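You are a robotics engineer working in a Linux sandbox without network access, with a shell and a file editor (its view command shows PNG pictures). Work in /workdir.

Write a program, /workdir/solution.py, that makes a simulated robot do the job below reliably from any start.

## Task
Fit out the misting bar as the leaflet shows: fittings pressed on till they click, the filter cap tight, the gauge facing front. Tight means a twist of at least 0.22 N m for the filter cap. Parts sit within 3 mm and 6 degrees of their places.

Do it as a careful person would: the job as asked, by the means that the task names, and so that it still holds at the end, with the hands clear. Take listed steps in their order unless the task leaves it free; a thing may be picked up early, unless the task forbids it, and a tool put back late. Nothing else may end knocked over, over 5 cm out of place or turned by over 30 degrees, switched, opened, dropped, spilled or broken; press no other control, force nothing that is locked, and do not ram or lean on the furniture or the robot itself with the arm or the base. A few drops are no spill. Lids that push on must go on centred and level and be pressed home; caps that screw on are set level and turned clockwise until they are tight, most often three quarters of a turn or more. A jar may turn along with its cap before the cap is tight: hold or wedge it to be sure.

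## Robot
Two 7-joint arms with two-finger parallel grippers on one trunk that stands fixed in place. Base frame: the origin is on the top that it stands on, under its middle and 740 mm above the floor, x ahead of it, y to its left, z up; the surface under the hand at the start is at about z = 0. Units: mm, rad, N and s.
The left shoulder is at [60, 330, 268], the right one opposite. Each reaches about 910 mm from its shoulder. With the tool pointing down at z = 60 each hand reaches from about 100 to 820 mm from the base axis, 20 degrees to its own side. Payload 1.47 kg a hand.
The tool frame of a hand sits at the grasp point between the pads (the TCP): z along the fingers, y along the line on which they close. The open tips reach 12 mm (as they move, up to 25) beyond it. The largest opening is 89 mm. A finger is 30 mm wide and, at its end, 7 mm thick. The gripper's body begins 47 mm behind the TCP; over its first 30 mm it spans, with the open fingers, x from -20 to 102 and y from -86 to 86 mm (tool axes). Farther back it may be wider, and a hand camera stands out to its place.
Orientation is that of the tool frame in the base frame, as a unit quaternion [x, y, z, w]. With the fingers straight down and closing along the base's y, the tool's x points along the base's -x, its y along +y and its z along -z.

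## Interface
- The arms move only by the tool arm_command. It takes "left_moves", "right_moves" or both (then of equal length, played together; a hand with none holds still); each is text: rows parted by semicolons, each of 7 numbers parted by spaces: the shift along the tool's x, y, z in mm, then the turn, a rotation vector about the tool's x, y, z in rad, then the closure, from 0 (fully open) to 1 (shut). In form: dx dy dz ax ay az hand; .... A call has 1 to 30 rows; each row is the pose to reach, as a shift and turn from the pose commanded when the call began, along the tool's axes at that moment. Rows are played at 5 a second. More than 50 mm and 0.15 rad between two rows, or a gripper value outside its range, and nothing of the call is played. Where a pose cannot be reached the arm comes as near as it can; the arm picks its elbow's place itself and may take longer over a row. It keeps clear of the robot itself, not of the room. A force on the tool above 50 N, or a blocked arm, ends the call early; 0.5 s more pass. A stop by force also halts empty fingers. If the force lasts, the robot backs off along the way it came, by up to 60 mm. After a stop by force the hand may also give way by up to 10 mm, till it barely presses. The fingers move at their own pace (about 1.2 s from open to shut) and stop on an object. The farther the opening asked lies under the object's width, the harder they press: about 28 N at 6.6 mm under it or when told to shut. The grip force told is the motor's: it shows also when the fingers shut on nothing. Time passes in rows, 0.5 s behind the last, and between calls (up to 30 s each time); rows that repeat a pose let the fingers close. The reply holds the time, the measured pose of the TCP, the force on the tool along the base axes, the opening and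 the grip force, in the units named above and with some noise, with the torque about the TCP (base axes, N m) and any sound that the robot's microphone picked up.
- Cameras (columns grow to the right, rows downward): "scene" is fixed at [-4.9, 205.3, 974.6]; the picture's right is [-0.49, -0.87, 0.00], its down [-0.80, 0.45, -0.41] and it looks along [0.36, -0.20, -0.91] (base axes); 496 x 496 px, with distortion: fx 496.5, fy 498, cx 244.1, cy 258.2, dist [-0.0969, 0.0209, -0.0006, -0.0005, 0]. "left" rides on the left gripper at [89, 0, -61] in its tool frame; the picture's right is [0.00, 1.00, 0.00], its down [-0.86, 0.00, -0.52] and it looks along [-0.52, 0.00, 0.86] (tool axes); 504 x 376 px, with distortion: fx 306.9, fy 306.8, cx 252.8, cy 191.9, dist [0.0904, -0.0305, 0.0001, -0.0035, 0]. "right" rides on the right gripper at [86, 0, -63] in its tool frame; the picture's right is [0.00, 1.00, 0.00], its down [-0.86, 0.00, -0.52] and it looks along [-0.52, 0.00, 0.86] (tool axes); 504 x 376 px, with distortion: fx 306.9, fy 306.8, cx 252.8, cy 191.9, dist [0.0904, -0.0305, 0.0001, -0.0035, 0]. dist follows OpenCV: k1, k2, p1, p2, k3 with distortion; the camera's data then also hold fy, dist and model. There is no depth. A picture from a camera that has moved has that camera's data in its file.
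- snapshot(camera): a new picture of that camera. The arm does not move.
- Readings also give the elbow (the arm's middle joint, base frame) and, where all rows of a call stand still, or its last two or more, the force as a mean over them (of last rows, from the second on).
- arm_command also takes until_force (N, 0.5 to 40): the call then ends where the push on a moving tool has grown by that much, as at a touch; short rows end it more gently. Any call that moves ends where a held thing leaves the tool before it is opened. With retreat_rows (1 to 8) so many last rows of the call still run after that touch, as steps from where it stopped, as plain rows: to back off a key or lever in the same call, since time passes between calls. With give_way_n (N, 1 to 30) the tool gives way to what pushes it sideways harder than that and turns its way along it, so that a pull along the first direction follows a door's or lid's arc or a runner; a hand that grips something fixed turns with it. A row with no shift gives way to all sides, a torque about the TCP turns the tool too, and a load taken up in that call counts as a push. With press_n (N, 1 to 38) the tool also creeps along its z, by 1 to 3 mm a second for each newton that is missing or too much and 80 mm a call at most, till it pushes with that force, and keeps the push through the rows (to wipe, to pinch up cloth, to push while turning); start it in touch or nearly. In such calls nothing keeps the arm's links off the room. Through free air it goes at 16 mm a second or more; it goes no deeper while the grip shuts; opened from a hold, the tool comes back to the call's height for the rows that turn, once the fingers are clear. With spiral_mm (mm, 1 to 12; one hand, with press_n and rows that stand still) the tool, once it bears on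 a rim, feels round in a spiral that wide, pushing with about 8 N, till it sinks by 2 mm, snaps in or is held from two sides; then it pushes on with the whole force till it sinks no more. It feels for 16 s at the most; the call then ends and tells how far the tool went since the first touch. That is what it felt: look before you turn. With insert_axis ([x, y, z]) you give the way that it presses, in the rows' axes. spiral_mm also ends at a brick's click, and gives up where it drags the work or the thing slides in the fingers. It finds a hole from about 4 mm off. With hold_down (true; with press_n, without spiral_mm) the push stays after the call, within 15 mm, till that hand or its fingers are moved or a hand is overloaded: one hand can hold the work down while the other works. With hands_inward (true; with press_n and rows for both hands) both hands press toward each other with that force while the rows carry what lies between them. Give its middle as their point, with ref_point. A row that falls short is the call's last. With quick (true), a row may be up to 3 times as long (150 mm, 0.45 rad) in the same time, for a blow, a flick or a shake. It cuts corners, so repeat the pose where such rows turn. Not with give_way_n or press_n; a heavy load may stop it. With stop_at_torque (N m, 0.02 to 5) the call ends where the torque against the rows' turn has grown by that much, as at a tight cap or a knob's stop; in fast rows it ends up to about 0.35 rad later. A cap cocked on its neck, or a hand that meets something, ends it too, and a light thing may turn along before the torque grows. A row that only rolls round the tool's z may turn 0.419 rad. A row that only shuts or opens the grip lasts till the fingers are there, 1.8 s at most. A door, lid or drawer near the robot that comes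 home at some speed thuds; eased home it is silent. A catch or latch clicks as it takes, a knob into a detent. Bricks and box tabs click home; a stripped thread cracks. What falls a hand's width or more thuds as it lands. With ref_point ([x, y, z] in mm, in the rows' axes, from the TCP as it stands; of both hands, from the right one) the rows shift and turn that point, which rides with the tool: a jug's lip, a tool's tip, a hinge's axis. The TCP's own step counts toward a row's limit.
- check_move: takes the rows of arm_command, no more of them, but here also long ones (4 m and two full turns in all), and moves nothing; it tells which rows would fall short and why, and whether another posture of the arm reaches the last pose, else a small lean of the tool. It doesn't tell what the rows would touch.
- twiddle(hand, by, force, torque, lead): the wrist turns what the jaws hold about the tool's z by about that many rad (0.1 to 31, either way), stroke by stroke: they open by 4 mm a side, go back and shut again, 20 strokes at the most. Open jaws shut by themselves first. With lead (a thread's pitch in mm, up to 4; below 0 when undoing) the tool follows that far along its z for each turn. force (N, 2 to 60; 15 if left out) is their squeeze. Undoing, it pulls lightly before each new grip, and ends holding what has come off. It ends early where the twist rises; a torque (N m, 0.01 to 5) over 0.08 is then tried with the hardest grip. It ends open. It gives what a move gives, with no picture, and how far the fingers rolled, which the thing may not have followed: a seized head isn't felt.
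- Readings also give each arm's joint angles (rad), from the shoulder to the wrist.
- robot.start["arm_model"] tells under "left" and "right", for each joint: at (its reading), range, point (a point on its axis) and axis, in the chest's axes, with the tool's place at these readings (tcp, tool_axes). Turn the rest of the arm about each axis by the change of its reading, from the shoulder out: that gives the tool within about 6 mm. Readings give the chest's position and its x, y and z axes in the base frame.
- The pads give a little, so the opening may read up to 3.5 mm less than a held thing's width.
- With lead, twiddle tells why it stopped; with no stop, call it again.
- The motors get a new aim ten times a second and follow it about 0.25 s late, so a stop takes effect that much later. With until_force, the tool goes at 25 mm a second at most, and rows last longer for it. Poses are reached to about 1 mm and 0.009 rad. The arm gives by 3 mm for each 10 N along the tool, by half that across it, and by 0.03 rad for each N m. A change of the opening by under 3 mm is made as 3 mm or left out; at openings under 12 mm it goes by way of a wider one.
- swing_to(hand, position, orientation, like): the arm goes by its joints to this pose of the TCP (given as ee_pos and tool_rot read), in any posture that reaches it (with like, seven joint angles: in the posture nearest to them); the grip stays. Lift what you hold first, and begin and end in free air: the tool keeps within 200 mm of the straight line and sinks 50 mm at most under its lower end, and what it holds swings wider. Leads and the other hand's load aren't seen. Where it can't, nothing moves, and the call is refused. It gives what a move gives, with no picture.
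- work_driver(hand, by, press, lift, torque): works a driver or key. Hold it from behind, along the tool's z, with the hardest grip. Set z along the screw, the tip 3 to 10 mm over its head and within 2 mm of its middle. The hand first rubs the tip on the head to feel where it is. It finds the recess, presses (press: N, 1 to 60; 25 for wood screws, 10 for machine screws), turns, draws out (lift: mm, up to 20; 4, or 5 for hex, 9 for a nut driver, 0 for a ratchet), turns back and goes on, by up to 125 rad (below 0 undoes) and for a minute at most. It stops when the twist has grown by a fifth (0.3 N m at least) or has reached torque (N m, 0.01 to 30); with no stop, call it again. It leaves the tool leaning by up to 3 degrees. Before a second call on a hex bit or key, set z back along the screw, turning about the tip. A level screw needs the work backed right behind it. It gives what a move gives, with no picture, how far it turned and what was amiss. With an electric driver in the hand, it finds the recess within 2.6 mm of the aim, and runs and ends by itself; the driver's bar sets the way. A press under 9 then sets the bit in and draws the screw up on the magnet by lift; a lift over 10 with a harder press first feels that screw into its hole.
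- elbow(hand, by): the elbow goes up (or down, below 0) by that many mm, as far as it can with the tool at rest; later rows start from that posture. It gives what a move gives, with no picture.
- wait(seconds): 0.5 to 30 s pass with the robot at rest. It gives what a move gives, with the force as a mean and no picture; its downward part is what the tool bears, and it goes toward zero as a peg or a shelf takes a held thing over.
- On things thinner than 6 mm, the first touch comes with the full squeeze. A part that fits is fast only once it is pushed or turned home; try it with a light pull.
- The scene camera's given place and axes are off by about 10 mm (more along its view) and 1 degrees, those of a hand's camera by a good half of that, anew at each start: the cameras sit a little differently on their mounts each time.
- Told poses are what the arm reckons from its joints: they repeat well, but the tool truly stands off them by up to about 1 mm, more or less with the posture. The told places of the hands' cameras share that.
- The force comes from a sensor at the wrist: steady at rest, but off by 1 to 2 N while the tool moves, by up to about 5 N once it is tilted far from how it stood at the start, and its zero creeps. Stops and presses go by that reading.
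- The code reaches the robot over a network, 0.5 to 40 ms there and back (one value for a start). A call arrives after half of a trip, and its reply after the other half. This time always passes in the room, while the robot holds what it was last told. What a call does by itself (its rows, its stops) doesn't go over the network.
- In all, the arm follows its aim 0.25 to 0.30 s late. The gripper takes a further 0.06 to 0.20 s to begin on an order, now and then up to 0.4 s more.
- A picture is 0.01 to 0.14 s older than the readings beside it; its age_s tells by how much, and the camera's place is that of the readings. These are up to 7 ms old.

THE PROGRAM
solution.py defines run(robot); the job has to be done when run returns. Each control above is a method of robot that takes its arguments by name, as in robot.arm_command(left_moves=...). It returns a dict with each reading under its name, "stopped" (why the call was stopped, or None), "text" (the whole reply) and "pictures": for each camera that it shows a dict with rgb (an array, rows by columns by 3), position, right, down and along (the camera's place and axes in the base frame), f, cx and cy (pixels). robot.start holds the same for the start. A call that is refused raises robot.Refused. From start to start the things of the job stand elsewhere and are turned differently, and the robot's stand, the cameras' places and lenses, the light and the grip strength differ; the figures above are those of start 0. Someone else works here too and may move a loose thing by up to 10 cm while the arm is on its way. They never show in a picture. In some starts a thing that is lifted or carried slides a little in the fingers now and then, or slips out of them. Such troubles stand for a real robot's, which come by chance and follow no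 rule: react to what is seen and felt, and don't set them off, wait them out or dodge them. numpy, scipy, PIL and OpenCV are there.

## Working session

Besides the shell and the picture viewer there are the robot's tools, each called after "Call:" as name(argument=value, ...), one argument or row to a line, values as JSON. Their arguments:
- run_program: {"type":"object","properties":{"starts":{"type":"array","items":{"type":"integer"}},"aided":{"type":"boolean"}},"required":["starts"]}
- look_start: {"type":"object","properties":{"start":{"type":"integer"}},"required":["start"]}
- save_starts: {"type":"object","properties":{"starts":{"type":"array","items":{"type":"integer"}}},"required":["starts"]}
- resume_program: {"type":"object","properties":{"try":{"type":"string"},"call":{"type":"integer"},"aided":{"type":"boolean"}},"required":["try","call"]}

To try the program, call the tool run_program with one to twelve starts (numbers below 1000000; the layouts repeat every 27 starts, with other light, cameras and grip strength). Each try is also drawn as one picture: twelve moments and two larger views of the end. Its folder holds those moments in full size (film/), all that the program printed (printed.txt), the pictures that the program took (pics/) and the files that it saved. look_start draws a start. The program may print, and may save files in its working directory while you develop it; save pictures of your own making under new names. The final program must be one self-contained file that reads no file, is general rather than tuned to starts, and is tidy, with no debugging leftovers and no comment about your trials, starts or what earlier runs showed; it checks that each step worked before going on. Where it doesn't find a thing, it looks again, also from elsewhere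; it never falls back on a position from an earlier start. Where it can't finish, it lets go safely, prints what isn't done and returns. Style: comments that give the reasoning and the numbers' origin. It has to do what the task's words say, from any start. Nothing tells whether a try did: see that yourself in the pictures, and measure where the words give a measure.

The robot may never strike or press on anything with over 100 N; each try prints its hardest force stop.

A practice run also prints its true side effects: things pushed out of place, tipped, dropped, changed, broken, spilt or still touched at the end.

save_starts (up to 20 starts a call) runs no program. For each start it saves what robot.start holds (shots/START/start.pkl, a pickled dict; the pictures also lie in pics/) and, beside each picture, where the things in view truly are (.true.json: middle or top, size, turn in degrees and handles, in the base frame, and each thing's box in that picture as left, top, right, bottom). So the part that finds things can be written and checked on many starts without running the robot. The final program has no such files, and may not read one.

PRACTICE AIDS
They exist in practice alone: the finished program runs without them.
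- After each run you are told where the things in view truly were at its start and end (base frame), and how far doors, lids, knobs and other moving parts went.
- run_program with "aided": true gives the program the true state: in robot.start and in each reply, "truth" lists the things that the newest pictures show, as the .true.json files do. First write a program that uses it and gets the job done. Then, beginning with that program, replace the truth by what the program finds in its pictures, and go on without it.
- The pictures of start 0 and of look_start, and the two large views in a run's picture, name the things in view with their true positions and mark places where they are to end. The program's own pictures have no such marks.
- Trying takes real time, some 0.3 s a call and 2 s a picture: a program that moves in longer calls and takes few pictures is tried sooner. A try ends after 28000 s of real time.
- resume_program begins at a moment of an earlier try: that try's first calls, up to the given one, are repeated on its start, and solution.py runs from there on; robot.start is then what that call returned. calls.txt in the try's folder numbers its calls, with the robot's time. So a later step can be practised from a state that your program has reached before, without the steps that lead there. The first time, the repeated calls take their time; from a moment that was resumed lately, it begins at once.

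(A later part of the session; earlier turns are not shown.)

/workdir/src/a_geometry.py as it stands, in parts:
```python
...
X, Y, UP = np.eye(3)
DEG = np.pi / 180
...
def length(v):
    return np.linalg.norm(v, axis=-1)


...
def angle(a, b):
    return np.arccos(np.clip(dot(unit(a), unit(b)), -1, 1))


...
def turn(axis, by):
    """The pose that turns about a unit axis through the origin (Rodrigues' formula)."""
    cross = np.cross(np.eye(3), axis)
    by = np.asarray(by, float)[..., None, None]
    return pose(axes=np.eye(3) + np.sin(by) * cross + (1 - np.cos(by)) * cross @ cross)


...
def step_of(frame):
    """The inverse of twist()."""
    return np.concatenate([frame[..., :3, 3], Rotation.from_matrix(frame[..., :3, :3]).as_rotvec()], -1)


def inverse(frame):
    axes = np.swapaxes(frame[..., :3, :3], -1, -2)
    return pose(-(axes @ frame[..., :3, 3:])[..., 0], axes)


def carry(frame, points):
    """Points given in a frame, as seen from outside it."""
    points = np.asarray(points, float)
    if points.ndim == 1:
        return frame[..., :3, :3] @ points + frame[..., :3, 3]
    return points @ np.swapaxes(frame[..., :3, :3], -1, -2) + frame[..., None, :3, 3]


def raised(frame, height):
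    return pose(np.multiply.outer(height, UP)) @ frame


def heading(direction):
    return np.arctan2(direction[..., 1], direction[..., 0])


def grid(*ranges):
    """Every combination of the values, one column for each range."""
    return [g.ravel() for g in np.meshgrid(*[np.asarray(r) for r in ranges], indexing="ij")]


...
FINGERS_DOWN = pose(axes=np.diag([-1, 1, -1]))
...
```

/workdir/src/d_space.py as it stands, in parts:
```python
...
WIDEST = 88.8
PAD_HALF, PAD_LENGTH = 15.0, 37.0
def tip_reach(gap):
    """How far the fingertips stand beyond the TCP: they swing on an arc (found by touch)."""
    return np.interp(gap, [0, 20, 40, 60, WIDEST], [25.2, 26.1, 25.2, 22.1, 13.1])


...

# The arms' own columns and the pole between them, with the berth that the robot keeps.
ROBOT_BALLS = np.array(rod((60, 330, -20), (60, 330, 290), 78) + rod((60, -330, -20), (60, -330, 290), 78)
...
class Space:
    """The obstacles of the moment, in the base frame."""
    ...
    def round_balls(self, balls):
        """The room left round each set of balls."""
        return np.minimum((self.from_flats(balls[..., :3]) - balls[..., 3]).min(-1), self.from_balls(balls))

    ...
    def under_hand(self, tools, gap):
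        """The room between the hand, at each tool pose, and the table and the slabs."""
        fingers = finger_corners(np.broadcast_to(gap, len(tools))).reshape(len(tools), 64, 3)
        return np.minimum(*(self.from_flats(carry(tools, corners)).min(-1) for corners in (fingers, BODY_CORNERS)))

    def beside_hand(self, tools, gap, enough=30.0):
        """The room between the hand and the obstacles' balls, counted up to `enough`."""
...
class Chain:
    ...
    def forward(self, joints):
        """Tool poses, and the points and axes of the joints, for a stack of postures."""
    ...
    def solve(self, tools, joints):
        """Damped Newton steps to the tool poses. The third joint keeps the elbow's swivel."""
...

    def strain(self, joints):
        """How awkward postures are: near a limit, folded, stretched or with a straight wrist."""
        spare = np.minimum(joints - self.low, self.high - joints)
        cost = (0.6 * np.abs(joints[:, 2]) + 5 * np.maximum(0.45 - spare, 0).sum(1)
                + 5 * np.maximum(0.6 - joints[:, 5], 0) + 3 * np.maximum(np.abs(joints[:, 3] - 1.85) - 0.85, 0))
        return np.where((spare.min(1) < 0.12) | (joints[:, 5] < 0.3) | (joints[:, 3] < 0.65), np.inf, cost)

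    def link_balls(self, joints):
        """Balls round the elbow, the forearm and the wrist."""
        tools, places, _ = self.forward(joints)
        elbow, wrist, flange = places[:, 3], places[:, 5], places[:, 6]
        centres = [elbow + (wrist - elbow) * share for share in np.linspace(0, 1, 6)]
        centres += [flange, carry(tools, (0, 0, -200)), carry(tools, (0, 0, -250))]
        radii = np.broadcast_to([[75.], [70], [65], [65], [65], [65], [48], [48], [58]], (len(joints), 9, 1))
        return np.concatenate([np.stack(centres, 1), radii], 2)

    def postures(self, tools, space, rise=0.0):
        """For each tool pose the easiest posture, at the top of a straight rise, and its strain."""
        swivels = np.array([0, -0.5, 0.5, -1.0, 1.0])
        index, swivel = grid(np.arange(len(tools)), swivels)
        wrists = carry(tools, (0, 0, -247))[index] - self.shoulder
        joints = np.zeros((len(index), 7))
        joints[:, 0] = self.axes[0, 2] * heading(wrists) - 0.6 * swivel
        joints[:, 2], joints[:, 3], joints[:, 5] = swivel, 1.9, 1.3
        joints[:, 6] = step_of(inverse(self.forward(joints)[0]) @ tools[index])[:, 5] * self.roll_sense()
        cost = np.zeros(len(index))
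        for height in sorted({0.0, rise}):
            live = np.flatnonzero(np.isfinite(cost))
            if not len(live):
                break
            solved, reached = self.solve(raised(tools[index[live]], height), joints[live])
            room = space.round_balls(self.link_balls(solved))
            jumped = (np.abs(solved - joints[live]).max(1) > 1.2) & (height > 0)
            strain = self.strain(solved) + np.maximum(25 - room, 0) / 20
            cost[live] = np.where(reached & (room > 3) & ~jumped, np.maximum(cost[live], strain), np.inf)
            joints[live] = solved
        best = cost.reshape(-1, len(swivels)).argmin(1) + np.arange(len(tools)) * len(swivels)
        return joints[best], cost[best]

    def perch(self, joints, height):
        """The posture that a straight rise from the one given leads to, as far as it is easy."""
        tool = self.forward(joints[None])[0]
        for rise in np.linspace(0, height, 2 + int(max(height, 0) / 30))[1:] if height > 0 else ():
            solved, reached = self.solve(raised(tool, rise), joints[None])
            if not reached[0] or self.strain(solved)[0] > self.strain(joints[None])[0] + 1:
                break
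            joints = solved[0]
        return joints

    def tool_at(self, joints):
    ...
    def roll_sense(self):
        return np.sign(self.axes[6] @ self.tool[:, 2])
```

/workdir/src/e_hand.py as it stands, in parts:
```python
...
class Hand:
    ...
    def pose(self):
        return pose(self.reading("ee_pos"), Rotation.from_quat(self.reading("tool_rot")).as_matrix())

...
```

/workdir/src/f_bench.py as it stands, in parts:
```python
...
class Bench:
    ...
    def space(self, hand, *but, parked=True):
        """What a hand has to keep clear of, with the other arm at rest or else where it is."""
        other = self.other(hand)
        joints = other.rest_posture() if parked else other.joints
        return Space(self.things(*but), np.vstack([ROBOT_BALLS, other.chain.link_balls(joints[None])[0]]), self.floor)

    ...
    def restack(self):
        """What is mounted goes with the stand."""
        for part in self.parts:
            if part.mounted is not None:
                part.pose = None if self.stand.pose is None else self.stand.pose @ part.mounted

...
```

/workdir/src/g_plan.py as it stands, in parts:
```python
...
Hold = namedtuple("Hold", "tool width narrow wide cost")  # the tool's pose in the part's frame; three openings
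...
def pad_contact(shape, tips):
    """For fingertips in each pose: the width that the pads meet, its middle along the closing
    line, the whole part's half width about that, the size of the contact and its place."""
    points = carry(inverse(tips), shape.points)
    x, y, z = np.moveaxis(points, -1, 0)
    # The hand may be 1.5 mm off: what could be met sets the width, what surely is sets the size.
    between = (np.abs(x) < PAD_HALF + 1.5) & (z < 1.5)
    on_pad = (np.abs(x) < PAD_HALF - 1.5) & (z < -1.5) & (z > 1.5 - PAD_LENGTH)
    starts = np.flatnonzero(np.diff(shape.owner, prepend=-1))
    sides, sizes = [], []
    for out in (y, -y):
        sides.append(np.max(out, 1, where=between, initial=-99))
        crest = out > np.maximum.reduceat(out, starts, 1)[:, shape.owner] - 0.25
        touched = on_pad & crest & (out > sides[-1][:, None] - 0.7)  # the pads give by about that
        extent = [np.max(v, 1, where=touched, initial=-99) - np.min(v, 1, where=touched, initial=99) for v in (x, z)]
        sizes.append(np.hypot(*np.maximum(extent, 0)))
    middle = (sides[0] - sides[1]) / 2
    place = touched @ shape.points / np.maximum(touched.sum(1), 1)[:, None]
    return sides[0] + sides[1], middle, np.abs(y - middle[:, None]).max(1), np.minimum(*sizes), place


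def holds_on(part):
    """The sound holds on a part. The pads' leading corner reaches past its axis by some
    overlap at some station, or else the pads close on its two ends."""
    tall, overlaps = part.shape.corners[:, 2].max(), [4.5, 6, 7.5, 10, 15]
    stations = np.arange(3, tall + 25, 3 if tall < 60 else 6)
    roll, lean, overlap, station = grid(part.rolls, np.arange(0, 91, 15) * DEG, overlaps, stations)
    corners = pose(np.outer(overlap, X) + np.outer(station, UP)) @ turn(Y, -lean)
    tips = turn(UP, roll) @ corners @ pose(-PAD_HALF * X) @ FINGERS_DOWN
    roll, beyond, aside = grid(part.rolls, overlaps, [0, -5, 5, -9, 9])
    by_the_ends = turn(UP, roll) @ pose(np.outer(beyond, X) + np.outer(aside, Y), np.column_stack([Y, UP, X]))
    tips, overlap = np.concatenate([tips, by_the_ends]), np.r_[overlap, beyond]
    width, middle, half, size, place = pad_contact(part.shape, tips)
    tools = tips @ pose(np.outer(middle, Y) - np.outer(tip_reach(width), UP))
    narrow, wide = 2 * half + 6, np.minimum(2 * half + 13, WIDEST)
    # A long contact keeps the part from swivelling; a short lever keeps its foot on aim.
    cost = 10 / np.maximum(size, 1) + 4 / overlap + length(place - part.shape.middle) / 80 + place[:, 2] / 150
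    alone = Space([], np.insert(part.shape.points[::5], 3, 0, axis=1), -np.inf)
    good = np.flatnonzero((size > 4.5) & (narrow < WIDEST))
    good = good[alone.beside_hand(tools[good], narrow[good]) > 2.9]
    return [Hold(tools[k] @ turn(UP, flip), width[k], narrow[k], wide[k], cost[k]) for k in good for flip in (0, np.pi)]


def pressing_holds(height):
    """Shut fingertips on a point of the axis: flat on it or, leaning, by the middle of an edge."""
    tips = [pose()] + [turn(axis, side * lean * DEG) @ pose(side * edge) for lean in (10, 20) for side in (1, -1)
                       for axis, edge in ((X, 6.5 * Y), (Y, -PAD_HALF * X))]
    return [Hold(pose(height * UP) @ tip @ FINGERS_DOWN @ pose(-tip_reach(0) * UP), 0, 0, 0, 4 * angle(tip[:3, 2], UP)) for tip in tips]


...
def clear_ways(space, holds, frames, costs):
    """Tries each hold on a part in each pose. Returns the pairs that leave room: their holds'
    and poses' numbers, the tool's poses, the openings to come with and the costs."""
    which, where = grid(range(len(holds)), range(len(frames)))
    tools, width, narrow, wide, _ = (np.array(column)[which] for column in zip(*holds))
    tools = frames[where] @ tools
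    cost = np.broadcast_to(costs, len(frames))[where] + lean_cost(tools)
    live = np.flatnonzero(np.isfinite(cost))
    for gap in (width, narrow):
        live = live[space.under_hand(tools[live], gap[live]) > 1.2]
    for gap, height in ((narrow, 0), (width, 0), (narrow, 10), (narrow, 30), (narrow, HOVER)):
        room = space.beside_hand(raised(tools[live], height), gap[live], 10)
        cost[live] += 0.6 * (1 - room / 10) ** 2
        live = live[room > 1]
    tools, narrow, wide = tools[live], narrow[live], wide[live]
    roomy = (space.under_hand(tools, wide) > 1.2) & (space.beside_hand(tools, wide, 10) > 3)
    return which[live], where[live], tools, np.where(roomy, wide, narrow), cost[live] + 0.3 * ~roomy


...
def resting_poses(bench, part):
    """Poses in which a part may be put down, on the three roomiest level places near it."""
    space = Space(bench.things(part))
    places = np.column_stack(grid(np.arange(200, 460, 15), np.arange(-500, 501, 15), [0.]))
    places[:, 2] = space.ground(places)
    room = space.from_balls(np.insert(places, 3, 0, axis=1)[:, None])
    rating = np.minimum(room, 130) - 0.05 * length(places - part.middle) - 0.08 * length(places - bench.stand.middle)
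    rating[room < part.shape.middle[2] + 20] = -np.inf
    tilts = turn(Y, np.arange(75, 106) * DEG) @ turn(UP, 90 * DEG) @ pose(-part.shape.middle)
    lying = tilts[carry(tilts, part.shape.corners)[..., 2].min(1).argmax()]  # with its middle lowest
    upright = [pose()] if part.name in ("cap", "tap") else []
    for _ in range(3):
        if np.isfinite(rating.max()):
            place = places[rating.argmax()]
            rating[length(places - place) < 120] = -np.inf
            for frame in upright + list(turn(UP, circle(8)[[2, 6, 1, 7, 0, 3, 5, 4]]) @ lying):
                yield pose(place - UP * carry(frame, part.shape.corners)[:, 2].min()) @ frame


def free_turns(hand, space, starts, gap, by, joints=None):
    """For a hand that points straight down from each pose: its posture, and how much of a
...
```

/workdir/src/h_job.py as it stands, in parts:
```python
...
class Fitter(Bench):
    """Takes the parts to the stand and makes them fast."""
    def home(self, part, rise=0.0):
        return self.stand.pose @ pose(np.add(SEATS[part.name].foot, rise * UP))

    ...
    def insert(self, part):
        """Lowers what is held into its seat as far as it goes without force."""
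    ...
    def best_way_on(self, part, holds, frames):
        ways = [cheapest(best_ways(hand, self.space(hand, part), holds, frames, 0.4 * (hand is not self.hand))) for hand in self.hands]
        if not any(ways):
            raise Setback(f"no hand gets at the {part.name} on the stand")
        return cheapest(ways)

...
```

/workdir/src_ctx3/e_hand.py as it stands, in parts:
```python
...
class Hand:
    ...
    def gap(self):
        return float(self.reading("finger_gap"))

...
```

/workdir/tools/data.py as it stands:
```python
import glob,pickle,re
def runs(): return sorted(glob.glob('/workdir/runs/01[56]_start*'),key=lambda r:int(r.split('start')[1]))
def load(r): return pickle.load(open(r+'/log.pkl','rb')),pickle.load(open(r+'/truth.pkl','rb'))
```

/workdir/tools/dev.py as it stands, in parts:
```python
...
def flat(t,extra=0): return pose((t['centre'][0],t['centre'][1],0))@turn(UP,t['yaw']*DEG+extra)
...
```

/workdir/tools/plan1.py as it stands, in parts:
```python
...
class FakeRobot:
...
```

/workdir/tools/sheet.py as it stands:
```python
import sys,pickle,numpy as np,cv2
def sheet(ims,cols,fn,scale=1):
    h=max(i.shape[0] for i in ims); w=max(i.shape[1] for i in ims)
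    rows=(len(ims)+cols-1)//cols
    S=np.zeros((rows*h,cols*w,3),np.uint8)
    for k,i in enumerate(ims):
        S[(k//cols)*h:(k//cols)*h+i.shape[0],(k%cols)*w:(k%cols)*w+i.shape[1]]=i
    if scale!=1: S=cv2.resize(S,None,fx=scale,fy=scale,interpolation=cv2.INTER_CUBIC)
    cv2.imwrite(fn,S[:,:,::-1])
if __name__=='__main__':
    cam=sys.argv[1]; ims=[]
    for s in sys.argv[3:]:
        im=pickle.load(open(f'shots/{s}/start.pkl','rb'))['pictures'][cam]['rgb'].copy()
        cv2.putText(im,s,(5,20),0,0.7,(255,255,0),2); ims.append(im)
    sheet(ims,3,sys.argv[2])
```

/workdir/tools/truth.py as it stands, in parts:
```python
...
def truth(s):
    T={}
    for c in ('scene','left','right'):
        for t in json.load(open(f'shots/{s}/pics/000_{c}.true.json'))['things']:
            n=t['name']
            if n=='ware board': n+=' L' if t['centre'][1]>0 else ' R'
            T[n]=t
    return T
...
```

View /workdir/start0/pics/000_scene.png

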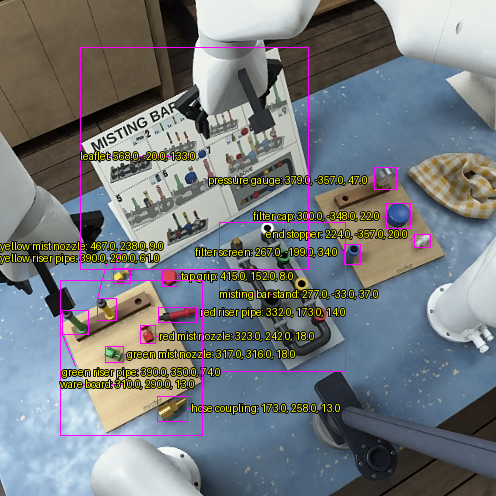

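```bash
cd /workdir; cat tools/dev.py tools/plan1.py tools/plan2.py tools/par.sh; ls runs | tail -5; ls runs/016_start3 | head -20; cat runs/016_start3/calls.txt | head -5
```

```text
import sys,pickle,time,glob
sys.path.insert(0,'/workdir/tools')
from data import *
from sheet import sheet
import os
exec(''.join(open(f).read() for f in sorted(glob.glob('/workdir/src/[a-z]_*.py'))))
np.set_printoptions(precision=2,suppress=True,linewidth=190)
class FakeHand:
    def __init__(s,side): s.side=side; s.correction=pose(); s.calibrated=False; s.casts=[]
    def at(s,r): s.pose=pose(r[s.side+'_ee_pos'],Rotation.from_quat(r[s.side+'_tool_rot']).as_matrix()); s.gap=r[s.side+'_finger_gap']; return s
def views_of(run,corr=False):
    L,T=load(run); H={s:FakeHand(s) for s in('left','right')}; V=[]
    if corr:
        C=pickle.load(open(run+'/corr.pkl','rb'))
        for s in H: H[s].correction=C[s]; H[s].calibrated=True
    for tag,h,r,last in L:
        v=View(r['pictures'][h],H[h].at(last)); v.tag=tag; V.append(v)
    return V,T,H
def flat(t,extra=0): return pose((t['centre'][0],t['centre'][1],0))@turn(UP,t['yaw']*DEG+extra)
def overlay(v,items,zoom=3,size=None,centre=None,others=()):
    im=cv2.resize(v.rgb,None,fx=zoom,fy=zoom,interpolation=cv2.INTER_CUBIC)
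    for shape,frame in items:
        o=Outline(v,shape,frame,others)
        for p in v.project(carry(frame,o.points)): cv2.circle(im,tuple(np.int32(np.round((p+.5)*zoom-.5))),0 if zoom<2.1 else 1,(255,0,255),-1)
    if size:
        c=(v.project(centre)+.5)*zoom; im=cv2.getRectSubPix(im,(size,size),(float(c[0]),float(c[1])))
    return np.ascontiguousarray(im[::-1,::-1])
NAMES={'cap':'filter cap','tap':'tap grip','coupling':'hose coupling','gauge':'pressure gauge','screen':'filter screen','stopper':'end stopper','stand':'misting bar stand','leaflet':'leaflet'}
for c in('red','green','yellow'): NAMES[c+' riser']=c+' riser pipe'; NAMES[c+' nozzle']=c+' mist nozzle'
def err(th,T):
    if th.pose is None: return 'none'
    t=T[NAMES[th.name]] if th.name!='board' else min((T['ware board L'],T['ware board R']),key=lambda t:abs(t['centre'][1]-th.pose[1,3]))
    if th.flat:
        P=flat(t,0 if th.name=='stand' else np.pi/2)
        if th.name=='leaflet': P=P@pose((-96.5,0,0))
        s=step_of(inverse(P)@th.pose); return s[[0,1,5]]*[1,1,57.3]
    return np.r_[th.middle-t['centre'],angle(th.pose[:3,2],UP)/DEG-t['tilt']]
def furniture(T):
    stand,boards,leaflet,parts=make_things()
    stand.pose=flat(T['misting bar stand'])
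    for b,s in zip(boards,'LR'): b.pose=flat(T['ware board '+s],np.pi/2)
    if T['leaflet']['centre'][1]<-400: T['leaflet']=dict(T['leaflet'],centre=[565,214,133],yaw=-88)
    leaflet.pose=flat(T['leaflet'],np.pi/2)@pose((-96.5,0,0))
    return stand,boards,leaflet,parts
exec(open('/workdir/tools/dev.py').read())
class FakeRobot:
    Refused=Exception
    def __init__(s,n): s.start=pickle.load(open(f'/workdir/shots/{n}/start.pkl','rb'))
def fake_bench(run):
    n=int(run.split('start')[1]); b=Fitter(FakeRobot(n)); L,T=load(run); LAB=pickle.load(open(run+'/label.pkl','rb'))
    b.stand,b.boards,b.leaflet,_=furniture(T); b.floor=0
    for x,p in zip(b.boards,LAB['boards']): x.pose=p
    for p in b.parts:
        p.pose=LAB[p.name]
        p.holds = holds_on(p) if p.name != "cap" else [Hold(pose(UP * (7 + tip_reach(48.4))) @ FINGERS_DOWN, 48.4, 57, 63, 0)]
        if p.pose[2,2]<.9: p.pose=raised(p.pose,-hovering(p,p.pose,Space(b.things(p))))
    return b
def desc(w):
    t=w.frame@w.hold.tool
    return f"{w.hand.side[0]} c{w.cost:.1f} phi{angle(w.hold.tool[:3,2],-UP)/DEG:.0f} lean{angle(t[:3,2],-UP)/DEG:.0f}{'u' if t[2,0]>0 else 'd'} w{w.hold.width:.0f} o{w.opening:.0f} h{w.hold.cost:.1f}"
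if __name__=='__main__':
  for run in runs()[int(sys.argv[1])::2]:
    b=fake_bench(run); P={p.name:p for p in b.parts}; print(run[-8:],b.stand.pose[:2,3],round(heading(b.stand.pose[:3,0])/DEG))
    for n in SEATS:
        p=P[n]; t0=time.time(); w=best_move(b,p,p.pose,b.seat_goals(p,b.hands)); 
        if w: out=desc(w); b.hand=w.hand
        else:
            try: m,w,f=b.rearrange(p); out='RELAY '+m.name+' '+desc(w)+str(f[0,:3,3])
            except Setback as e: out='FAIL '+str(e)
        t1=time.time()
        p.mounted=pose(SEATS[n].foot); b.restack()
        try: pr=desc(b.best_way_on(p,pressing_holds(p.shape.corners[:,2].max()),b.home(p)@turn(UP,ANY_YAW)))[:17]
        except Setback as e: pr='FAIL press'
        print(f'   {n:14}{t1-t0:.1f}s',out,'| press',pr,flush=True)
__name__='x'
exec(open('/workdir/tools/plan1.py').read())
def stages(n,name):
    run=[r for r in runs() if r.endswith('start%s'%n)][0]
    b=fake_bench(run); P={p.name:p for p in b.parts}
    for k in SEATS:
        if k==name: break
        P[k].mounted=pose(SEATS[k].foot)
    b.restack(); p=P[name]
    print('==',n,name,'foot',p.pose[:3,3],'axis',p.pose[:3,2],'seat',b.home(p)[:3,3])
    H=p.holds; phi=np.array([-1 if abs(h.tool[2,1])>.9 else round(angle(h.tool[:3,2],-UP)/DEG) for h in H])
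    sp=b.space(b.hands[0],p); goals=b.seat_goals(p,b.hands)
    for f in np.unique(phi):
        hs=[h for h,x in zip(H,phi) if x==f]
        a=np.zeros(len(hs),bool); a[clear_ways(sp,hs,p.pose@turn(UP,p.turns),0.)[0]]=True
        hs=[h for h,x in zip(hs,a) if x]
        if not hs: print('  phi',f,'no pick'); continue
        c=np.zeros(len(hs),bool); c[clear_ways(sp,hs,goals[b.hands[0]][0],0.)[0]]=True
        out=''
        for h in b.hands:
            t=np.array([w is not None for w in best_ways(h,b.space(h,p),hs,p.pose@turn(UP,p.turns))]); u=np.array([w is not None for w in best_ways(h,b.space(h,p),hs,*goals[h])])
            out+=f' | {h.side} take {t.sum()} put {u.sum()} both {(t&u).sum()}'
        print('  phi',f,'pick clear',len(hs),'widths',{round(h.width) for h in hs},'put clear',c.sum(),{round(h.width) for h,x in zip(hs,c) if x},out)
    return b,p
def topview(b,centre,size=260,fn=None):
    s=600/size; im=np.full((600,600,3),255,np.uint8)
    def px(P): return np.int32(np.stack([300-(P[...,1]-centre[1])*s,300-(P[...,0]-centre[0])*s],-1))
    col={'red':(220,30,30),'yellow':(220,200,0),'green':(30,160,30),'blue':(30,60,220),'white':(200,200,200),'brass':(180,140,50),'wood':(240,220,180),'rack':(170,120,80),'black':(0,0,0)}
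    ps=[(carry(t.pose,q.corners),q.colour) for t in b.things() for q in t.shape.pieces]
    for P,c in sorted(ps,key=lambda x:x[0][:,2].max()):
        h=cv2.convexHull(px(P)); cv2.fillConvexPoly(im,h,col.get(c,(150,150,150))); cv2.polylines(im,[h],True,(0,0,0))
    for y in (330,-330): cv2.circle(im,tuple(px(np.array([60,y]))),int(78*s),(255,0,255))
    return im
if len(sys.argv)>1:
  ims=[]
  for a in sys.argv[1:]:
    n,name=a.split(':'); b,p=stages(n,name); im=topview(b,p.middle); cv2.putText(im,a,(5,25),0,.8,(255,0,255),2); ims.append(im)
  sheet(ims,3,'view/a.png',0.7)
#!/bin/bash
export OMP_NUM_THREADS=1 OPENBLAS_NUM_THREADS=1
f=$1; shift
python3 $f 0 "$@" > /tmp/o0 2>&1 & python3 $f 1 "$@" > /tmp/o1 2>&1; wait; cat /tmp/o0 /tmp/o1
016_start3
016_start6
016_start7
016_start8
016_start9
calls.txt
corr.pkl
film
film.png
found.pkl
label.pkl
log.pkl
pics
printed.txt
solution.py
truth.pkl
1 1.0 s arm_command
2 1.7 s arm_command
3 3.1 s swing_to
4 5.9 s swing_to
5 5.9 s snapshot
```

```bash
cd /workdir; ls runs/016_start3/pics | head -8; ls runs/016_start3/pics | wc -l; cat runs/016_start3/pics/$(ls runs/016_start3/pics | grep json | head -1) | head -c 900; echo; cat tools/data.py tools/sheet.py; df -h /workdir | tail -1; du -sh runs
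```

```text
000_left.json
000_left.png
000_right.json
000_right.png
000_scene.json
000_scene.png
006_right.json
006_right.png
74
{"position": [398.4, 440.4, 335.1], "right": [0.0034, 1.0, -0.0008], "down": [0.8545, -0.0025, 0.5195], "along": [0.5194, -0.0025, -0.8545], "f": 306.9, "cx": 252.8, "cy": 191.9, "fy": 306.8, "dist": [0.0904, -0.0305, 0.0001, -0.0035, 0], "model": "radial", "age_s": 0.015}
import glob,pickle,re
def runs(): return sorted(glob.glob('/workdir/runs/01[56]_start*'),key=lambda r:int(r.split('start')[1]))
def load(r): return pickle.load(open(r+'/log.pkl','rb')),pickle.load(open(r+'/truth.pkl','rb'))
import sys,pickle,numpy as np,cv2
def sheet(ims,cols,fn,scale=1):
    h=max(i.shape[0] for i in ims); w=max(i.shape[1] for i in ims)
    rows=(len(ims)+cols-1)//cols
    S=np.zeros((rows*h,cols*w,3),np.uint8)
    for k,i in enumerate(ims):
        S[(k//cols)*h:(k//cols)*h+i.shape[0],(k%cols)*w:(k%cols)*w+i.shape[1]]=i
    if scale!=1: S=cv2.resize(S,None,fx=scale,fy=scale,interpolation=cv2.INTER_CUBIC)
    cv2.imwrite(fn,S[:,:,::-1])
if __name__=='__main__':
    cam=sys.argv[1]; ims=[]
    for s in sys.argv[3:]:
        im=pickle.load(open(f'shots/{s}/start.pkl','rb'))['pictures'][cam]['rgb'].copy()
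        cv2.putText(im,s,(5,20),0,0.7,(255,255,0),2); ims.append(im)
    sheet(ims,3,sys.argv[2])
/dev/vda        252G  2.2G   79G   3% /
633M	runs
```

```bash
cd /workdir; cp -r src src_ctx4; python3 - <<'E'
import re
p='src/d_space.py'; s=open(p).read()
old=s[s.index('    def strain(self'):s.index('    def link_balls')]
new='''    def strain(self, joints):
        """How awkward postures are: near a limit, folded, stretched or with a straight wrist."""
        spare, wrist = np.minimum(joints - self.low, self.high - joints), np.abs(joints[:, 5])
        cost = (0.6 * np.abs(joints[:, 2]) + 5 * np.maximum(0.45 - spare, 0).sum(1) + 1.0 * (joints[:, 5] < 0)
                + 5 * np.maximum(0.6 - wrist, 0) + 3 * np.maximum(np.abs(joints[:, 3] - 1.85) - 0.85, 0))
        return np.where((spare.min(1) < 0.08) | (wrist < 0.3) | (joints[:, 3] < 0.65), np.inf, cost)

'''
s=s.replace(old,new)
old=s[s.index('    def postures(self'):s.index('    def perch(')]
new='''    def postures(self, tools, space, rise=0.0):
        """For each tool pose the easiest posture, at the top of a straight rise, and its strain.
        Close to the shoulder the wrist may have to bend backward or be turned over."""
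        joints, cost = self.postures_like(tools, space, rise, grid([0, -0.5, 0.5, -1, 1], [0], [1.3]))
        cramped = np.flatnonzero(np.isinf(cost) & (length((carry(tools, WRIST) - self.shoulder)[:, :2]) < 380))
        if len(cramped):
            joints[cramped], cost[cramped] = self.postures_like(tools[cramped], space, rise, grid([0, -0.7, 0.7, -1.5, 1.5], [0, -2, 2], [-0.8]))
        return joints, cost

    def postures_like(self, tools, space, rise, seeds):
        """The same, starting from these swivels of the elbow and turns and bends of the wrist."""
        count = len(seeds[0])
        index, seed = grid(np.arange(len(tools)), np.arange(count))
        joints = np.zeros((len(index), 7))
        joints[:, [2, 4, 5]], joints[:, 3] = np.transpose(seeds)[seed], 1.9
        joints[:, 0] = self.axes[0, 2] * heading(carry(tools, WRIST)[index] - self.shoulder) - 0.6 * joints[:, 2]
        joints[:, 6] = step_of(inverse(self.forward(joints)[0]) @ tools[index])[:, 5] * self.roll_sense()
        cost = np.zeros(len(index))
        for height in sorted({0.0, rise}):
            live = np.flatnonzero(np.isfinite(cost))
            if not len(live):
                break
            solved, reached = self.solve(raised(tools[index[live]], height), joints[live])
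            jumped = (np.abs(solved - joints[live]).max(1) > 1.2) | (solved[:, 5] * joints[live, 5] < 0)
            joints[live] = solved
            cost[live] = np.where(reached & ~(jumped & (height > 0)), np.maximum(cost[live], self.strain(solved)), np.inf)
            live = np.flatnonzero(np.isfinite(cost))
            room = space.round_balls(self.link_balls(joints[live]))
            cost[live] += np.where(room > 3, np.maximum(25 - room, 0) / 30, np.inf)
        best = cost.reshape(-1, count).argmin(1) + np.arange(len(tools)) * count
        return joints[best], cost[best]

'''
s=s.replace(old,new)
s=s.replace('''# The arms' own columns''','''WRIST = (0, 0, -247)  # where the last two joints' axes pass each other, in the tool frame

# The arms' own columns''')
open(p,'w').write(s)

p='src/g_plan.py'; s=open(p).read()
old=s[s.index('def holds_on(part)'):s.index('def pressing_holds')]
new='''def holds_on(part):
    """The sound holds on a part. The pads' leading corner reaches past its axis by some
    overlap at some station, or else the pads close on its two ends."""
    tall, overlaps = part.shape.corners[:, 2].max(), [4, 5.5, 7, 9, 11.5, 15]
    spacing = 1 + tall // 60
    roll, lean, overlap, station = grid(part.rolls, np.array([0, 15, 30, 37, 45, 60, 75, 90]) * DEG, overlaps, np.arange(3, tall + 25, spacing))
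    corners = pose(np.outer(overlap, X) + np.outer(station, UP)) @ turn(Y, -lean)
    tips = turn(UP, roll) @ corners @ pose(-PAD_HALF * X) @ FINGERS_DOWN
    kinds = np.column_stack([roll, lean, overlap, station // (5 * spacing)])
    roll, overlap, aside = grid(part.rolls, overlaps, [0, -5, 5, -9, 9])
    tips = np.concatenate([tips, turn(UP, roll) @ pose(np.outer(overlap, X) + np.outer(aside, Y), np.column_stack([Y, UP, X]))])
    kinds = np.vstack([kinds, np.column_stack([roll, roll - 9, overlap, aside])])
    width, middle, half, size, place = pad_contact(part.shape, tips)
    tools = tips @ pose(np.outer(middle, Y) - np.outer(tip_reach(width), UP))
    narrow, wide = 2 * half + 6, np.minimum(2 * half + 13, WIDEST)
    # A long contact keeps the part from swivelling; a short lever keeps its foot on aim.
    cost = 10 / np.maximum(size, 1) + 4 / kinds[:, 2] + length(place - part.shape.middle) / 80 + place[:, 2] / 150
    alone = Space([], np.insert(part.shape.points[::5], 3, 0, axis=1), -np.inf)
    good = np.flatnonzero((size > 3.9) & (narrow < WIDEST))
    good = good[np.argsort(cost[good])]
    good = good[np.unique(np.column_stack([kinds, width.round()])[good], axis=0, return_index=True)[1]]  # the best of each kind
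    good = good[alone.beside_hand(tools[good], narrow[good]) > 2.9]
    return [Hold(tools[k] @ turn(UP, flip), width[k], narrow[k], wide[k], cost[k]) for k in good for flip in (0, np.pi)]


'''
s=s.replace(old,new)
s=s.replace("on_pad = (np.abs(x) < PAD_HALF - 1.5) & (z < -1.5) & (z > 1.5 - PAD_LENGTH)","on_pad = (np.abs(x) < PAD_HALF - 1) & (z < -1) & (z > 1 - PAD_LENGTH)")
s=s.replace("# The hand may be 1.5 mm off: what could be met sets the width, what surely is sets the size.","# The hand may be over 1 mm off: what could be met sets the width, what surely is sets the size.")
old=s[s.index('    tilts = turn(Y, np.arange(75, 106)'):s.index('    upright = [pose()]')]
s=s.replace(old,'    lying = turn(Y, 90 * DEG) @ turn(UP, 90 * DEG) @ pose(-part.shape.middle)\n')
s=s.replace("space.under_hand(tools[live], gap[live]) > 1.2","space.under_hand(tools[live], gap[live]) > 0.9").replace("space.under_hand(tools, wide) > 1.2","space.under_hand(tools, wide) > 0.9")
open(p,'w').write(s)
E
grep -n "spacing" src/b_kit.py; time tools/par.sh tools/plan1.py > /tmp/p.txt; grep -E "start|RELAY|FAIL|stopper" /tmp/p.txt
```

```text
16:    def __init__(self, colour, lower, upper, spacing):
30:        shares = np.maximum(1, np.round(length(stop - start) / spacing)).astype(int)
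40:    return Piece(colour, *ends, spacing=2.0)
45:    return Piece(colour, corners[[0, 4, 6, 2]], corners[[1, 5, 7, 3]], spacing=8.0)
189:    return Shape([Piece("metal", gable - 210 * Y, gable + 210 * Y, spacing=8.0)], balls, [behind_sheet])
5_start1 [268.   6.] -22
   stopper       3.3s r c5.4 phi45 lean54u w15 o34 h2.9 | press r c0.0 phi0 lean0
6_start6 [235. -12.] -3
   green nozzle  2.7s RELAY green nozzle r c3.4 phi90 lean30d w32 o38 h1.9[200.  114.    8.9] | press l c0.0 phi0 lean0
   stopper       8.3s RELAY stopper l c1.4 phi90 lean11u w11 o34 h1.4[ 200.  -158.5   10.3] | press FAIL press
   screen        8.6s RELAY screen r c1.9 phi90 lean1d w24 o37 h1.1[ 455. -525.   12.] | press l c0.0 phi0 lean0
6_start8 [233.   7.] 169
   red riser     7.5s RELAY red riser l c8.0 phi90 lean15u w21 o27 h3.5[200.  452.   10.3] | press r c0.0 phi0 lean0
   green nozzle  8.1s RELAY green nozzle r c2.4 phi90 lean0u w32 o45 h1.6[ 245.  -516.     8.9] | press r c0.0 phi0 lean0
   stopper       9.1s RELAY stopper r c3.9 phi90 lean17u w11 o34 h2.1[ 260.  -518.5   10.3] | press r c0.0 phi0 lean0
_start10 [253.  31.] -24
   stopper       10.8s RELAY stopper l c1.7 phi90 lean8u w11 o34 h1.4[ 200.  -128.5   10.3] | press r c0.0 phi0 lean0
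   coupling      8.2s RELAY coupling l c2.6 phi90 lean0d w54 o67 h1.6[455.  463.   13.2] | press l c0.0 phi10 lean
_start13 [259. -73.] 5
   stopper       9.4s RELAY stopper r c2.5 phi75 lean22d w12 o27 h1.5[200.   66.5  10.3] | press l c0.0 phi0 lean0
   coupling      4.3s RELAY coupling r c4.5 phi90 lean30d w54 o60 h2.1[200.   58.   13.2] | press r c0.2 phi20 lean
_start19 [279. 243.] -91
   stopper       3.2s l c5.9 phi90 lean6d w15 o34 h2.2 | press l c0.1 phi20 lean
_start22 [273. 276.] 179
   red riser     3.8s RELAY red riser r c3.1 phi75 lean27u w11 o34 h2.3[200.   62.   10.3] | press r c0.4 phi0 lean0
   green nozzle  5.4s RELAY green nozzle l c5.3 phi90 lean45u w32 o45 h1.9[200.   84.    8.9] | press l c0.0 phi0 lean0
   stopper       4.1s l c8.9 phi90 lean10d w21 o34 h3.4 | press l c0.0 phi0 lean0
   gauge         1.0s r c2.3 phi15 lean15d w20 o33 h1.2 | press FAIL press
6_start3 [270.  61.] 168
   stopper       2.6s l c4.7 phi45 lean54u w16 o34 h2.8 | press l c0.0 phi0 lean0
6_start7 [244. -13.] 37
   stopper       5.8s RELAY stopper l c1.7 phi90 lean18u w11 o34 h1.4[ 380.  -128.5   10.3] | press l c0.1 phi20 lean
   cap           4.0s FAIL the cap can't be got hold of | press l c0.6 phi0 lean0
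6_start9 [ 252. -143.] 29
   stopper       2.6s RELAY stopper r c2.6 phi90 lean10u w37 o50 h1.7[215.   -8.5  10.3] | press l c0.6 phi0 lean0
_start12 [271. -19.] -87
   red nozzle    4.0s RELAY red nozzle r c4.9 phi90 lean47d w18 o24 h2.4[290.  264.   17.4] | press r c0.0 phi0 lean0
   stopper       5.4s r c6.8 phi37 lean66u w15 o34 h3.4 | press r c0.0 phi0 lean0
_start16 [ 265. -121.] 90
   red riser     3.6s RELAY red riser l c6.8 phi90 lean22u w11 o34 h2.3[245.  392.   10.3] | press r c0.0 phi0 lean0
   stopper       4.5s r c8.5 phi90 lean7d w15 o34 h2.3 | press l c0.4 phi0 lean0
   gauge         34.4s FAIL the gauge can't be got hold of | press l c0.0 phi0 lean0
_start20 [271.  36.] 151
   red riser     5.4s RELAY red riser l c4.3 phi60 lean47u w11 o34 h2.7[230.  452.   10.3] | press l c0.0 phi10 lean
   green nozzle  41.1s RELAY coupling l c2.8 phi75 lean33u w26 o32 h1.5[455.  463.   13.2] | press l c0.0 phi0 lean0
   stopper       8.1s RELAY stopper r c3.5 phi90 lean16u w11 o34 h2.1[ 200.  -518.5   10.3] | press r c0.0 phi0 lean0
_start24 [272. -11.] -93
   stopper       8.4s RELAY stopper r c4.3 phi90 lean19u w11 o34 h2.1[ 215.  -518.5   10.3] | press r c0.0 phi0 lean0
real	4m58.270s
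user	8m59.382s
sys	0m6.785s
```

```bash
cd /workdir; OMP_NUM_THREADS=1 python3 tools/plan2.py "6:green nozzle" 6:screen "8:red riser" "8:green nozzle" "22:red riser" "16:red riser" "20:red riser" "12:red nozzle" 7:cap 2>&1 | grep -v "no pick" | cut -c1-200
```

```text
== 6 green nozzle foot [163.88 290.74   8.93] axis [ 0.23  0.97 -0.  ] seat [186.95  26.57 154.  ]
  phi -1 pick clear 1 widths {32} put clear 0 set()  | left take 0 put 0 both 0 | right take 1 put 0 both 0
== 6 screen foot [ 483.01 -369.48   12.  ] axis [-1.    0.02  0.02] seat [258.08 -49.26  35.  ]
  phi 60 pick clear 14 widths {24, 23} put clear 0 set()  | left take 0 put 0 both 0 | right take 14 put 0 both 0
  phi 75 pick clear 64 widths {24, 23} put clear 0 set()  | left take 15 put 0 both 0 | right take 64 put 0 both 0
  phi 90 pick clear 88 widths {24, 23} put clear 0 set()  | left take 0 put 0 both 0 | right take 70 put 0 both 0
== 8 red riser foot [253.39 333.3   20.35] axis [-0.98 -0.16 -0.07] seat [137.78 -11.17  37.2 ]
  phi 75 pick clear 2 widths {11} put clear 0 set()  | left take 0 put 0 both 0 | right take 0 put 0 both 0
  phi 90 pick clear 9 widths {21} put clear 0 set()  | left take 9 put 0 both 0 | right take 9 put 0 both 0
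== 8 green nozzle foot [302.35 322.5   17.47] axis [-1.   -0.08 -0.01] seat [275.21 -37.88 154.  ]
  phi -1 pick clear 30 widths {32} put clear 0 set()  | left take 14 put 0 both 0 | right take 30 put 0 both 0
  phi 60 pick clear 12 widths {18} put clear 4 {18}  | left take 0 put 4 both 0 | right take 0 put 4 both 0
  phi 75 pick clear 8 widths {18} put clear 0 set()  | left take 6 put 0 both 0 | right take 8 put 0 both 0
  phi 90 pick clear 6 widths {18} put clear 0 set()  | left take 6 put 0 both 0 | right take 6 put 0 both 0
== 22 red riser foot [201.95 411.46  20.85] axis [-0.07 -0.99 -0.13] seat [182.39 241.58  37.2 ]
  phi 75 pick clear 22 widths {11, 12, 21} put clear 0 set()  | left take 6 put 0 both 0 | right take 8 put 0 both 0
  phi 90 pick clear 34 widths {11, 21} put clear 0 set()  | left take 26 put 0 both 0 | right take 6 put 0 both 0
== 16 red riser foot [214.91 229.93  25.4 ] axis [-0.89  0.37 -0.27] seat [229.  -31.   37.2]
  phi 75 pick clear 1 widths {11} put clear 0 set()  | left take 0 put 0 both 0 | right take 0 put 0 both 0
  phi 90 pick clear 12 widths {11, 21} put clear 0 set()  | left take 7 put 0 both 0 | right take 8 put 0 both 0
== 20 red riser foot [199.65 271.6   24.43] axis [-0.36 -0.9  -0.25] seat [174.83  48.15  37.2 ]
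  phi 45 pick clear 9 widths {12, 21} put clear 0 set()  | left take 1 put 0 both 0 | right take 0 put 0 both 0
  phi 60 pick clear 19 widths {13, 11, 12, 21} put clear 1 {13}  | left take 16 put 0 both 0 | right take 18 put 1 both 0
  phi 75 pick clear 34 widths {11, 12, 21} put clear 0 set()  | left take 32 put 0 both 0 | right take 34 put 0 both 0
  phi 90 pick clear 30 widths {11, 21} put clear 0 set()  | left take 30 put 0 both 0 | right take 30 put 0 both 0
== 12 red nozzle foot [204.92 279.76  26.42] axis [-0.78 -0.13 -0.62] seat [ 311.66 -106.99  104.  ]
  phi 90 pick clear 4 widths {18} put clear 0 set()  | left take 0 put 0 both 0 | right take 4 put 0 both 0
== 7 cap foot [ 293.14 -360.11    8.77] axis [0.01 0.01 1.  ] seat [285.63 -26.71  63.  ]
  phi 0 pick clear 1 widths {48} put clear 1 {48}  | left take 0 put 1 both 0 | right take 0 put 1 both 0
```

View /workdir/view/a.png

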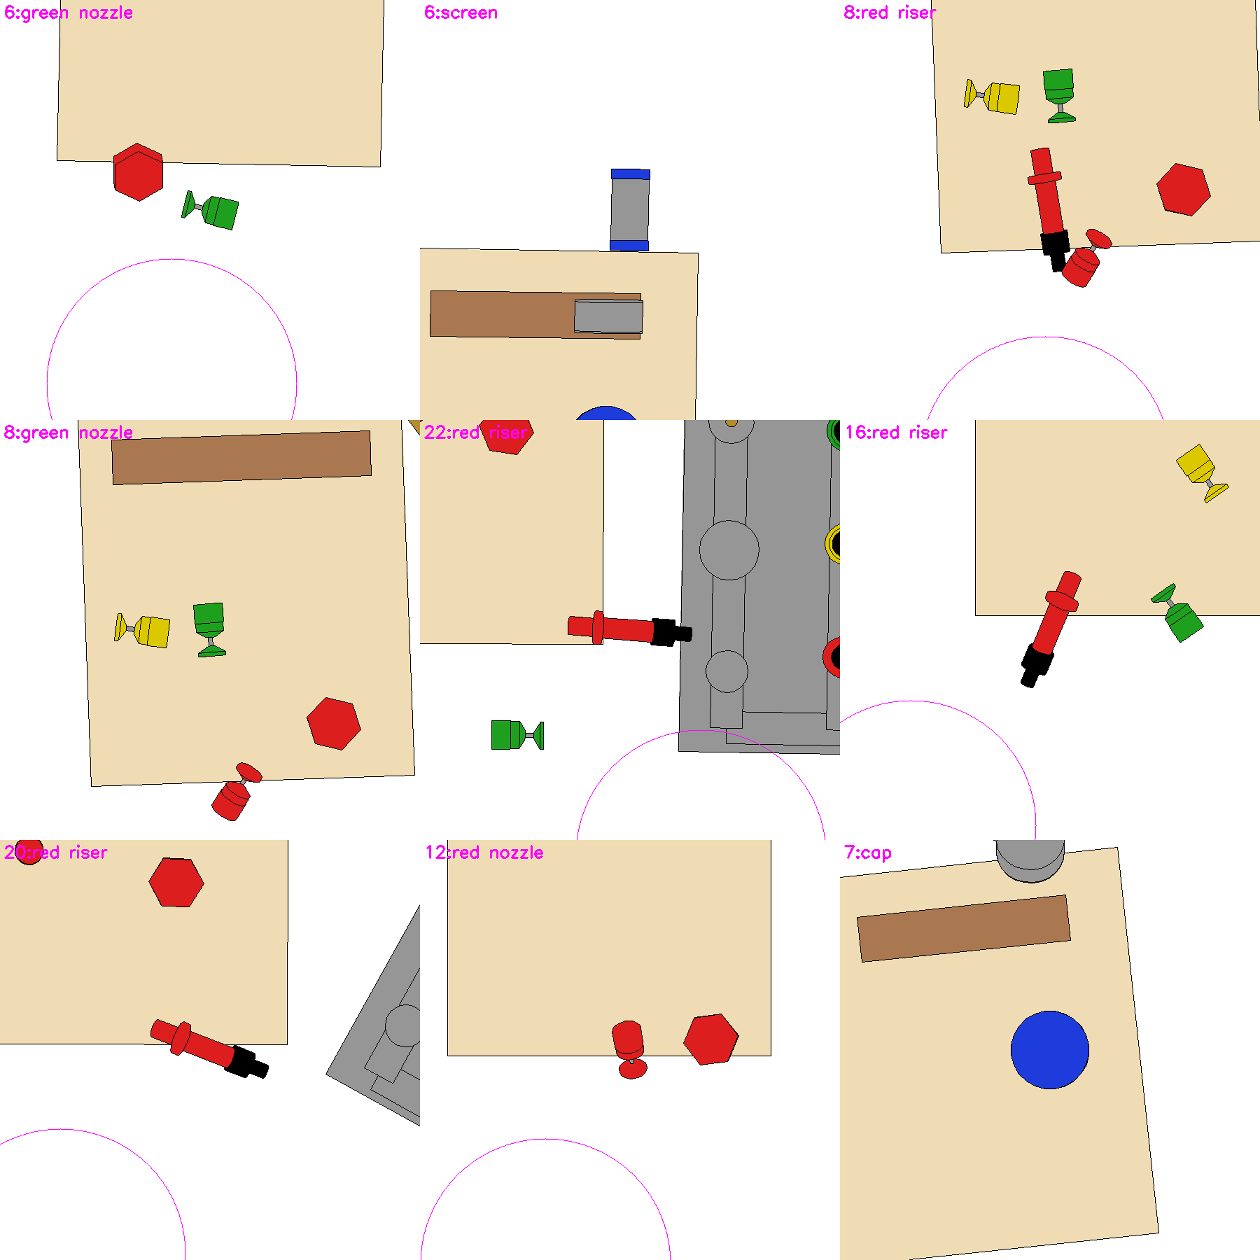

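```bash
cd /workdir; cat tools/truth.py; cat > tools/plan3.py <<'E'
__name__='x'
exec(open('/workdir/tools/plan1.py').read())
from truth import truth
def bare_bench(n):
    T=truth(n); b=Fitter(FakeRobot(n)); b.floor=0
    b.stand.pose=flat(T['misting bar stand'])
    b.leaflet.pose=pose((465,b.stand.pose[1,3],0)) if 'leaflet' not in T or T['leaflet']['centre'][1]<-400 else flat(T['leaflet'],np.pi/2)@pose((-96.5,0,0))
    return b
for n in range(int(sys.argv[1]),27,2):
    b=bare_bench(n); P={p.name:p for p in b.parts}; out=f"{n} {b.stand.pose[:2,3]} {heading(b.stand.pose[:3,0])/DEG:.0f} "
    for k in SEATS:
        p=P[k]; p.mounted=pose(SEATS[k].foot); b.restack()
        try:
            w=b.best_way_on(p,pressing_holds(p.shape.corners[:,2].max()),b.home(p)@turn(UP,ANY_YAW)); l=angle(w.hold.tool[:3,2],-UP)/DEG
            if l>1: out+=f'| {k} lean {l:.0f} c{w.cost:.1f} '
        except Setback as e: out+=f'| {k} FAIL {b.home(p)[:2,3]}'
        if k in('cap','gauge'):
            hold=Hold(pose(UP * (7 + tip_reach(48.4))) @ FINGERS_DOWN, 48.4, 57, 63, 0) if k=='cap' else Hold(pose(UP * (56 + tip_reach(20))) @ FINGERS_DOWN, 20, 34, 34, 0)
            out+=f'| {k} turn '+str([float(np.round(free_turns(h,b.space(h,p),b.home(p)@turn(UP,ANY_YAW)@hold.tool,hold.narrow,STROKE)[1].max()/DEG)) for h in b.hands])
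    print(out,flush=True)
E
tools/par.sh tools/plan3.py
```

```text
import json,glob
def truth(s):
    T={}
    for c in ('scene','left','right'):
        for t in json.load(open(f'shots/{s}/pics/000_{c}.true.json'))['things']:
            n=t['name']
            if n=='ware board': n+=' L' if t['centre'][1]>0 else ' R'
            T[n]=t
    return T
if __name__=='__main__':
    names=sorted({n for s in range(27) for n in truth(s)})
    for n in names:
        print('==',n)
        out=[]
        for s in list(range(29)):
            t=truth(s).get(n)
            if t: out.append(f"{s}:({t['centre'][0]:.0f},{t['centre'][1]:.0f},{t['centre'][2]:.0f}) y{t.get('yaw',0):.0f} t{t.get('tilt')}"+''.join(f' {k}={v}' for k,v in t.items() if k not in('name','centre','size','yaw','tilt','foot_top_z','box')))
        print({tuple(truth(s)[n].get('size',[])) for s in range(27) if n in truth(s)})
        print('; '.join(out))
0 [277. -33.] 179 | red riser lean 10 c0.0 | red nozzle lean 10 c0.0 | cap turn [73.0, 87.0]| gauge turn [140.0, 140.0]
2 [244. -23.] 155 | cap turn [87.0, 87.0]| gauge turn [140.0, 140.0]
4 [227. -35.] -17 | screen lean 10 c0.0 | cap lean 20 c0.7 | cap turn [87.0, 34.0]| coupling FAIL [101.72 -34.34]| tap lean 10 c0.9 | gauge turn [140.0, 140.0]
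6 [235. -12.] -3 | stopper FAIL [117.05  30.23]| cap turn [87.0, 48.0]| coupling lean 10 c0.8 | tap lean 20 c0.7 | gauge turn [140.0, 140.0]
8 [233.   7.] 169 | cap turn [73.0, 87.0]| gauge turn [77.0, 77.0]
10 [253.  31.] -24 | cap turn [87.0, 24.0]| coupling lean 10 c0.0 | gauge turn [140.0, 140.0]
12 [271. -19.] -87 | cap turn [87.0, 87.0]| gauge lean 10 c0.0 | gauge turn [140.0, 140.0]
14 [224.  24.] 15 | stopper FAIL [98.77 27.72]| cap turn [87.0, 63.0]| coupling lean 10 c0.1 | tap lean 10 c0.6 | gauge turn [140.0, 140.0]
16 [ 265. -121.] 90 | green riser lean 10 c0.1 | yellow riser lean 10 c0.0 | green nozzle lean 10 c0.0 | yellow nozzle lean 10 c0.0 | cap turn [87.0, 87.0]| coupling lean 20 c0.1 | tap lean 20 c0.6 | gauge turn [140.0, 140.0]
18 [265.  -7.] -96 | cap turn [77.0, 87.0]| gauge lean 10 c0.0 | gauge turn [140.0, 140.0]
20 [271.  36.] 151 | cap turn [87.0, 87.0]| gauge turn [140.0, 140.0]
22 [273. 276.] 179 | cap turn [87.0, 87.0]| coupling lean 20 c0.1 | tap lean 10 c0.7 | gauge FAIL [173.64 313.74]| gauge turn [-inf, -inf]
24 [272. -11.] -93 | cap turn [77.0, 87.0]| gauge lean 10 c0.0 | gauge turn [140.0, 140.0]
26 [232. -20.] 35 | stopper lean 20 c1.1 | cap turn [87.0, 87.0]| coupling lean 20 c0.2 | tap lean 20 c0.6 | gauge turn [140.0, 140.0]
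1 [268.   6.] -22 | cap turn [87.0, 34.0]| gauge turn [140.0, 140.0]
3 [270.  61.] 168 | cap turn [87.0, 87.0]| gauge turn [140.0, 140.0]
5 [248. -13.] -179 | red riser lean 10 c0.0 | red nozzle lean 10 c0.0 | cap turn [58.0, 87.0]| gauge turn [34.0, 34.0]
7 [244. -13.] 37 | stopper lean 20 c0.5 | cap turn [87.0, 87.0]| coupling lean 20 c0.1 | tap lean 10 c0.6 | gauge turn [140.0, 140.0]
9 [ 252. -143.] 29 | green riser lean 10 c0.0 | yellow riser lean 10 c0.0 | green nozzle lean 10 c0.0 | screen lean 10 c0.0 | cap lean 20 c0.7 | cap turn [87.0, 87.0]| coupling lean 10 c0.4 | gauge turn [140.0, 140.0]
11 [221. 127.] -5 | stopper lean 10 c0.4 | cap turn [87.0, 34.0]| coupling lean 20 c0.1 | gauge turn [140.0, 140.0]
13 [259. -73.] 5 | screen lean 10 c0.0 | cap lean 10 c0.6 | cap turn [87.0, 68.0]| coupling lean 20 c0.2 | tap lean 20 c0.9 | gauge turn [140.0, 140.0]
15 [250.  75.] 179 | cap turn [73.0, 87.0]| gauge turn [140.0, 140.0]
17 [261. -20.] 27 | cap turn [87.0, 82.0]| coupling lean 20 c0.1 | tap lean 20 c0.6 | gauge turn [140.0, 140.0]
19 [279. 243.] -91 | green riser lean 10 c0.0 | green nozzle lean 10 c0.0 | stopper lean 20 c0.5 | cap turn [-inf, 87.0]| coupling lean 10 c0.1 | gauge turn [140.0, 140.0]
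21 [ 252. -115.] -88 | red riser lean 20 c0.1 | red nozzle lean 10 c0.0 | screen lean 20 c0.2 | cap lean 20 c0.7 | cap turn [87.0, 58.0]| tap lean 10 c0.5 | gauge turn [140.0, 140.0]
23 [230.  -5.] 7 | stopper FAIL [106.51  16.11]| cap turn [87.0, 58.0]| coupling lean 10 c0.0 | tap lean 20 c0.6 | gauge turn [140.0, 140.0]
25 [256. -15.] 36 | stopper lean 10 c0.4 | cap turn [87.0, 87.0]| coupling lean 20 c0.1 | tap lean 10 c0.5 | gauge turn [140.0, 140.0]
```

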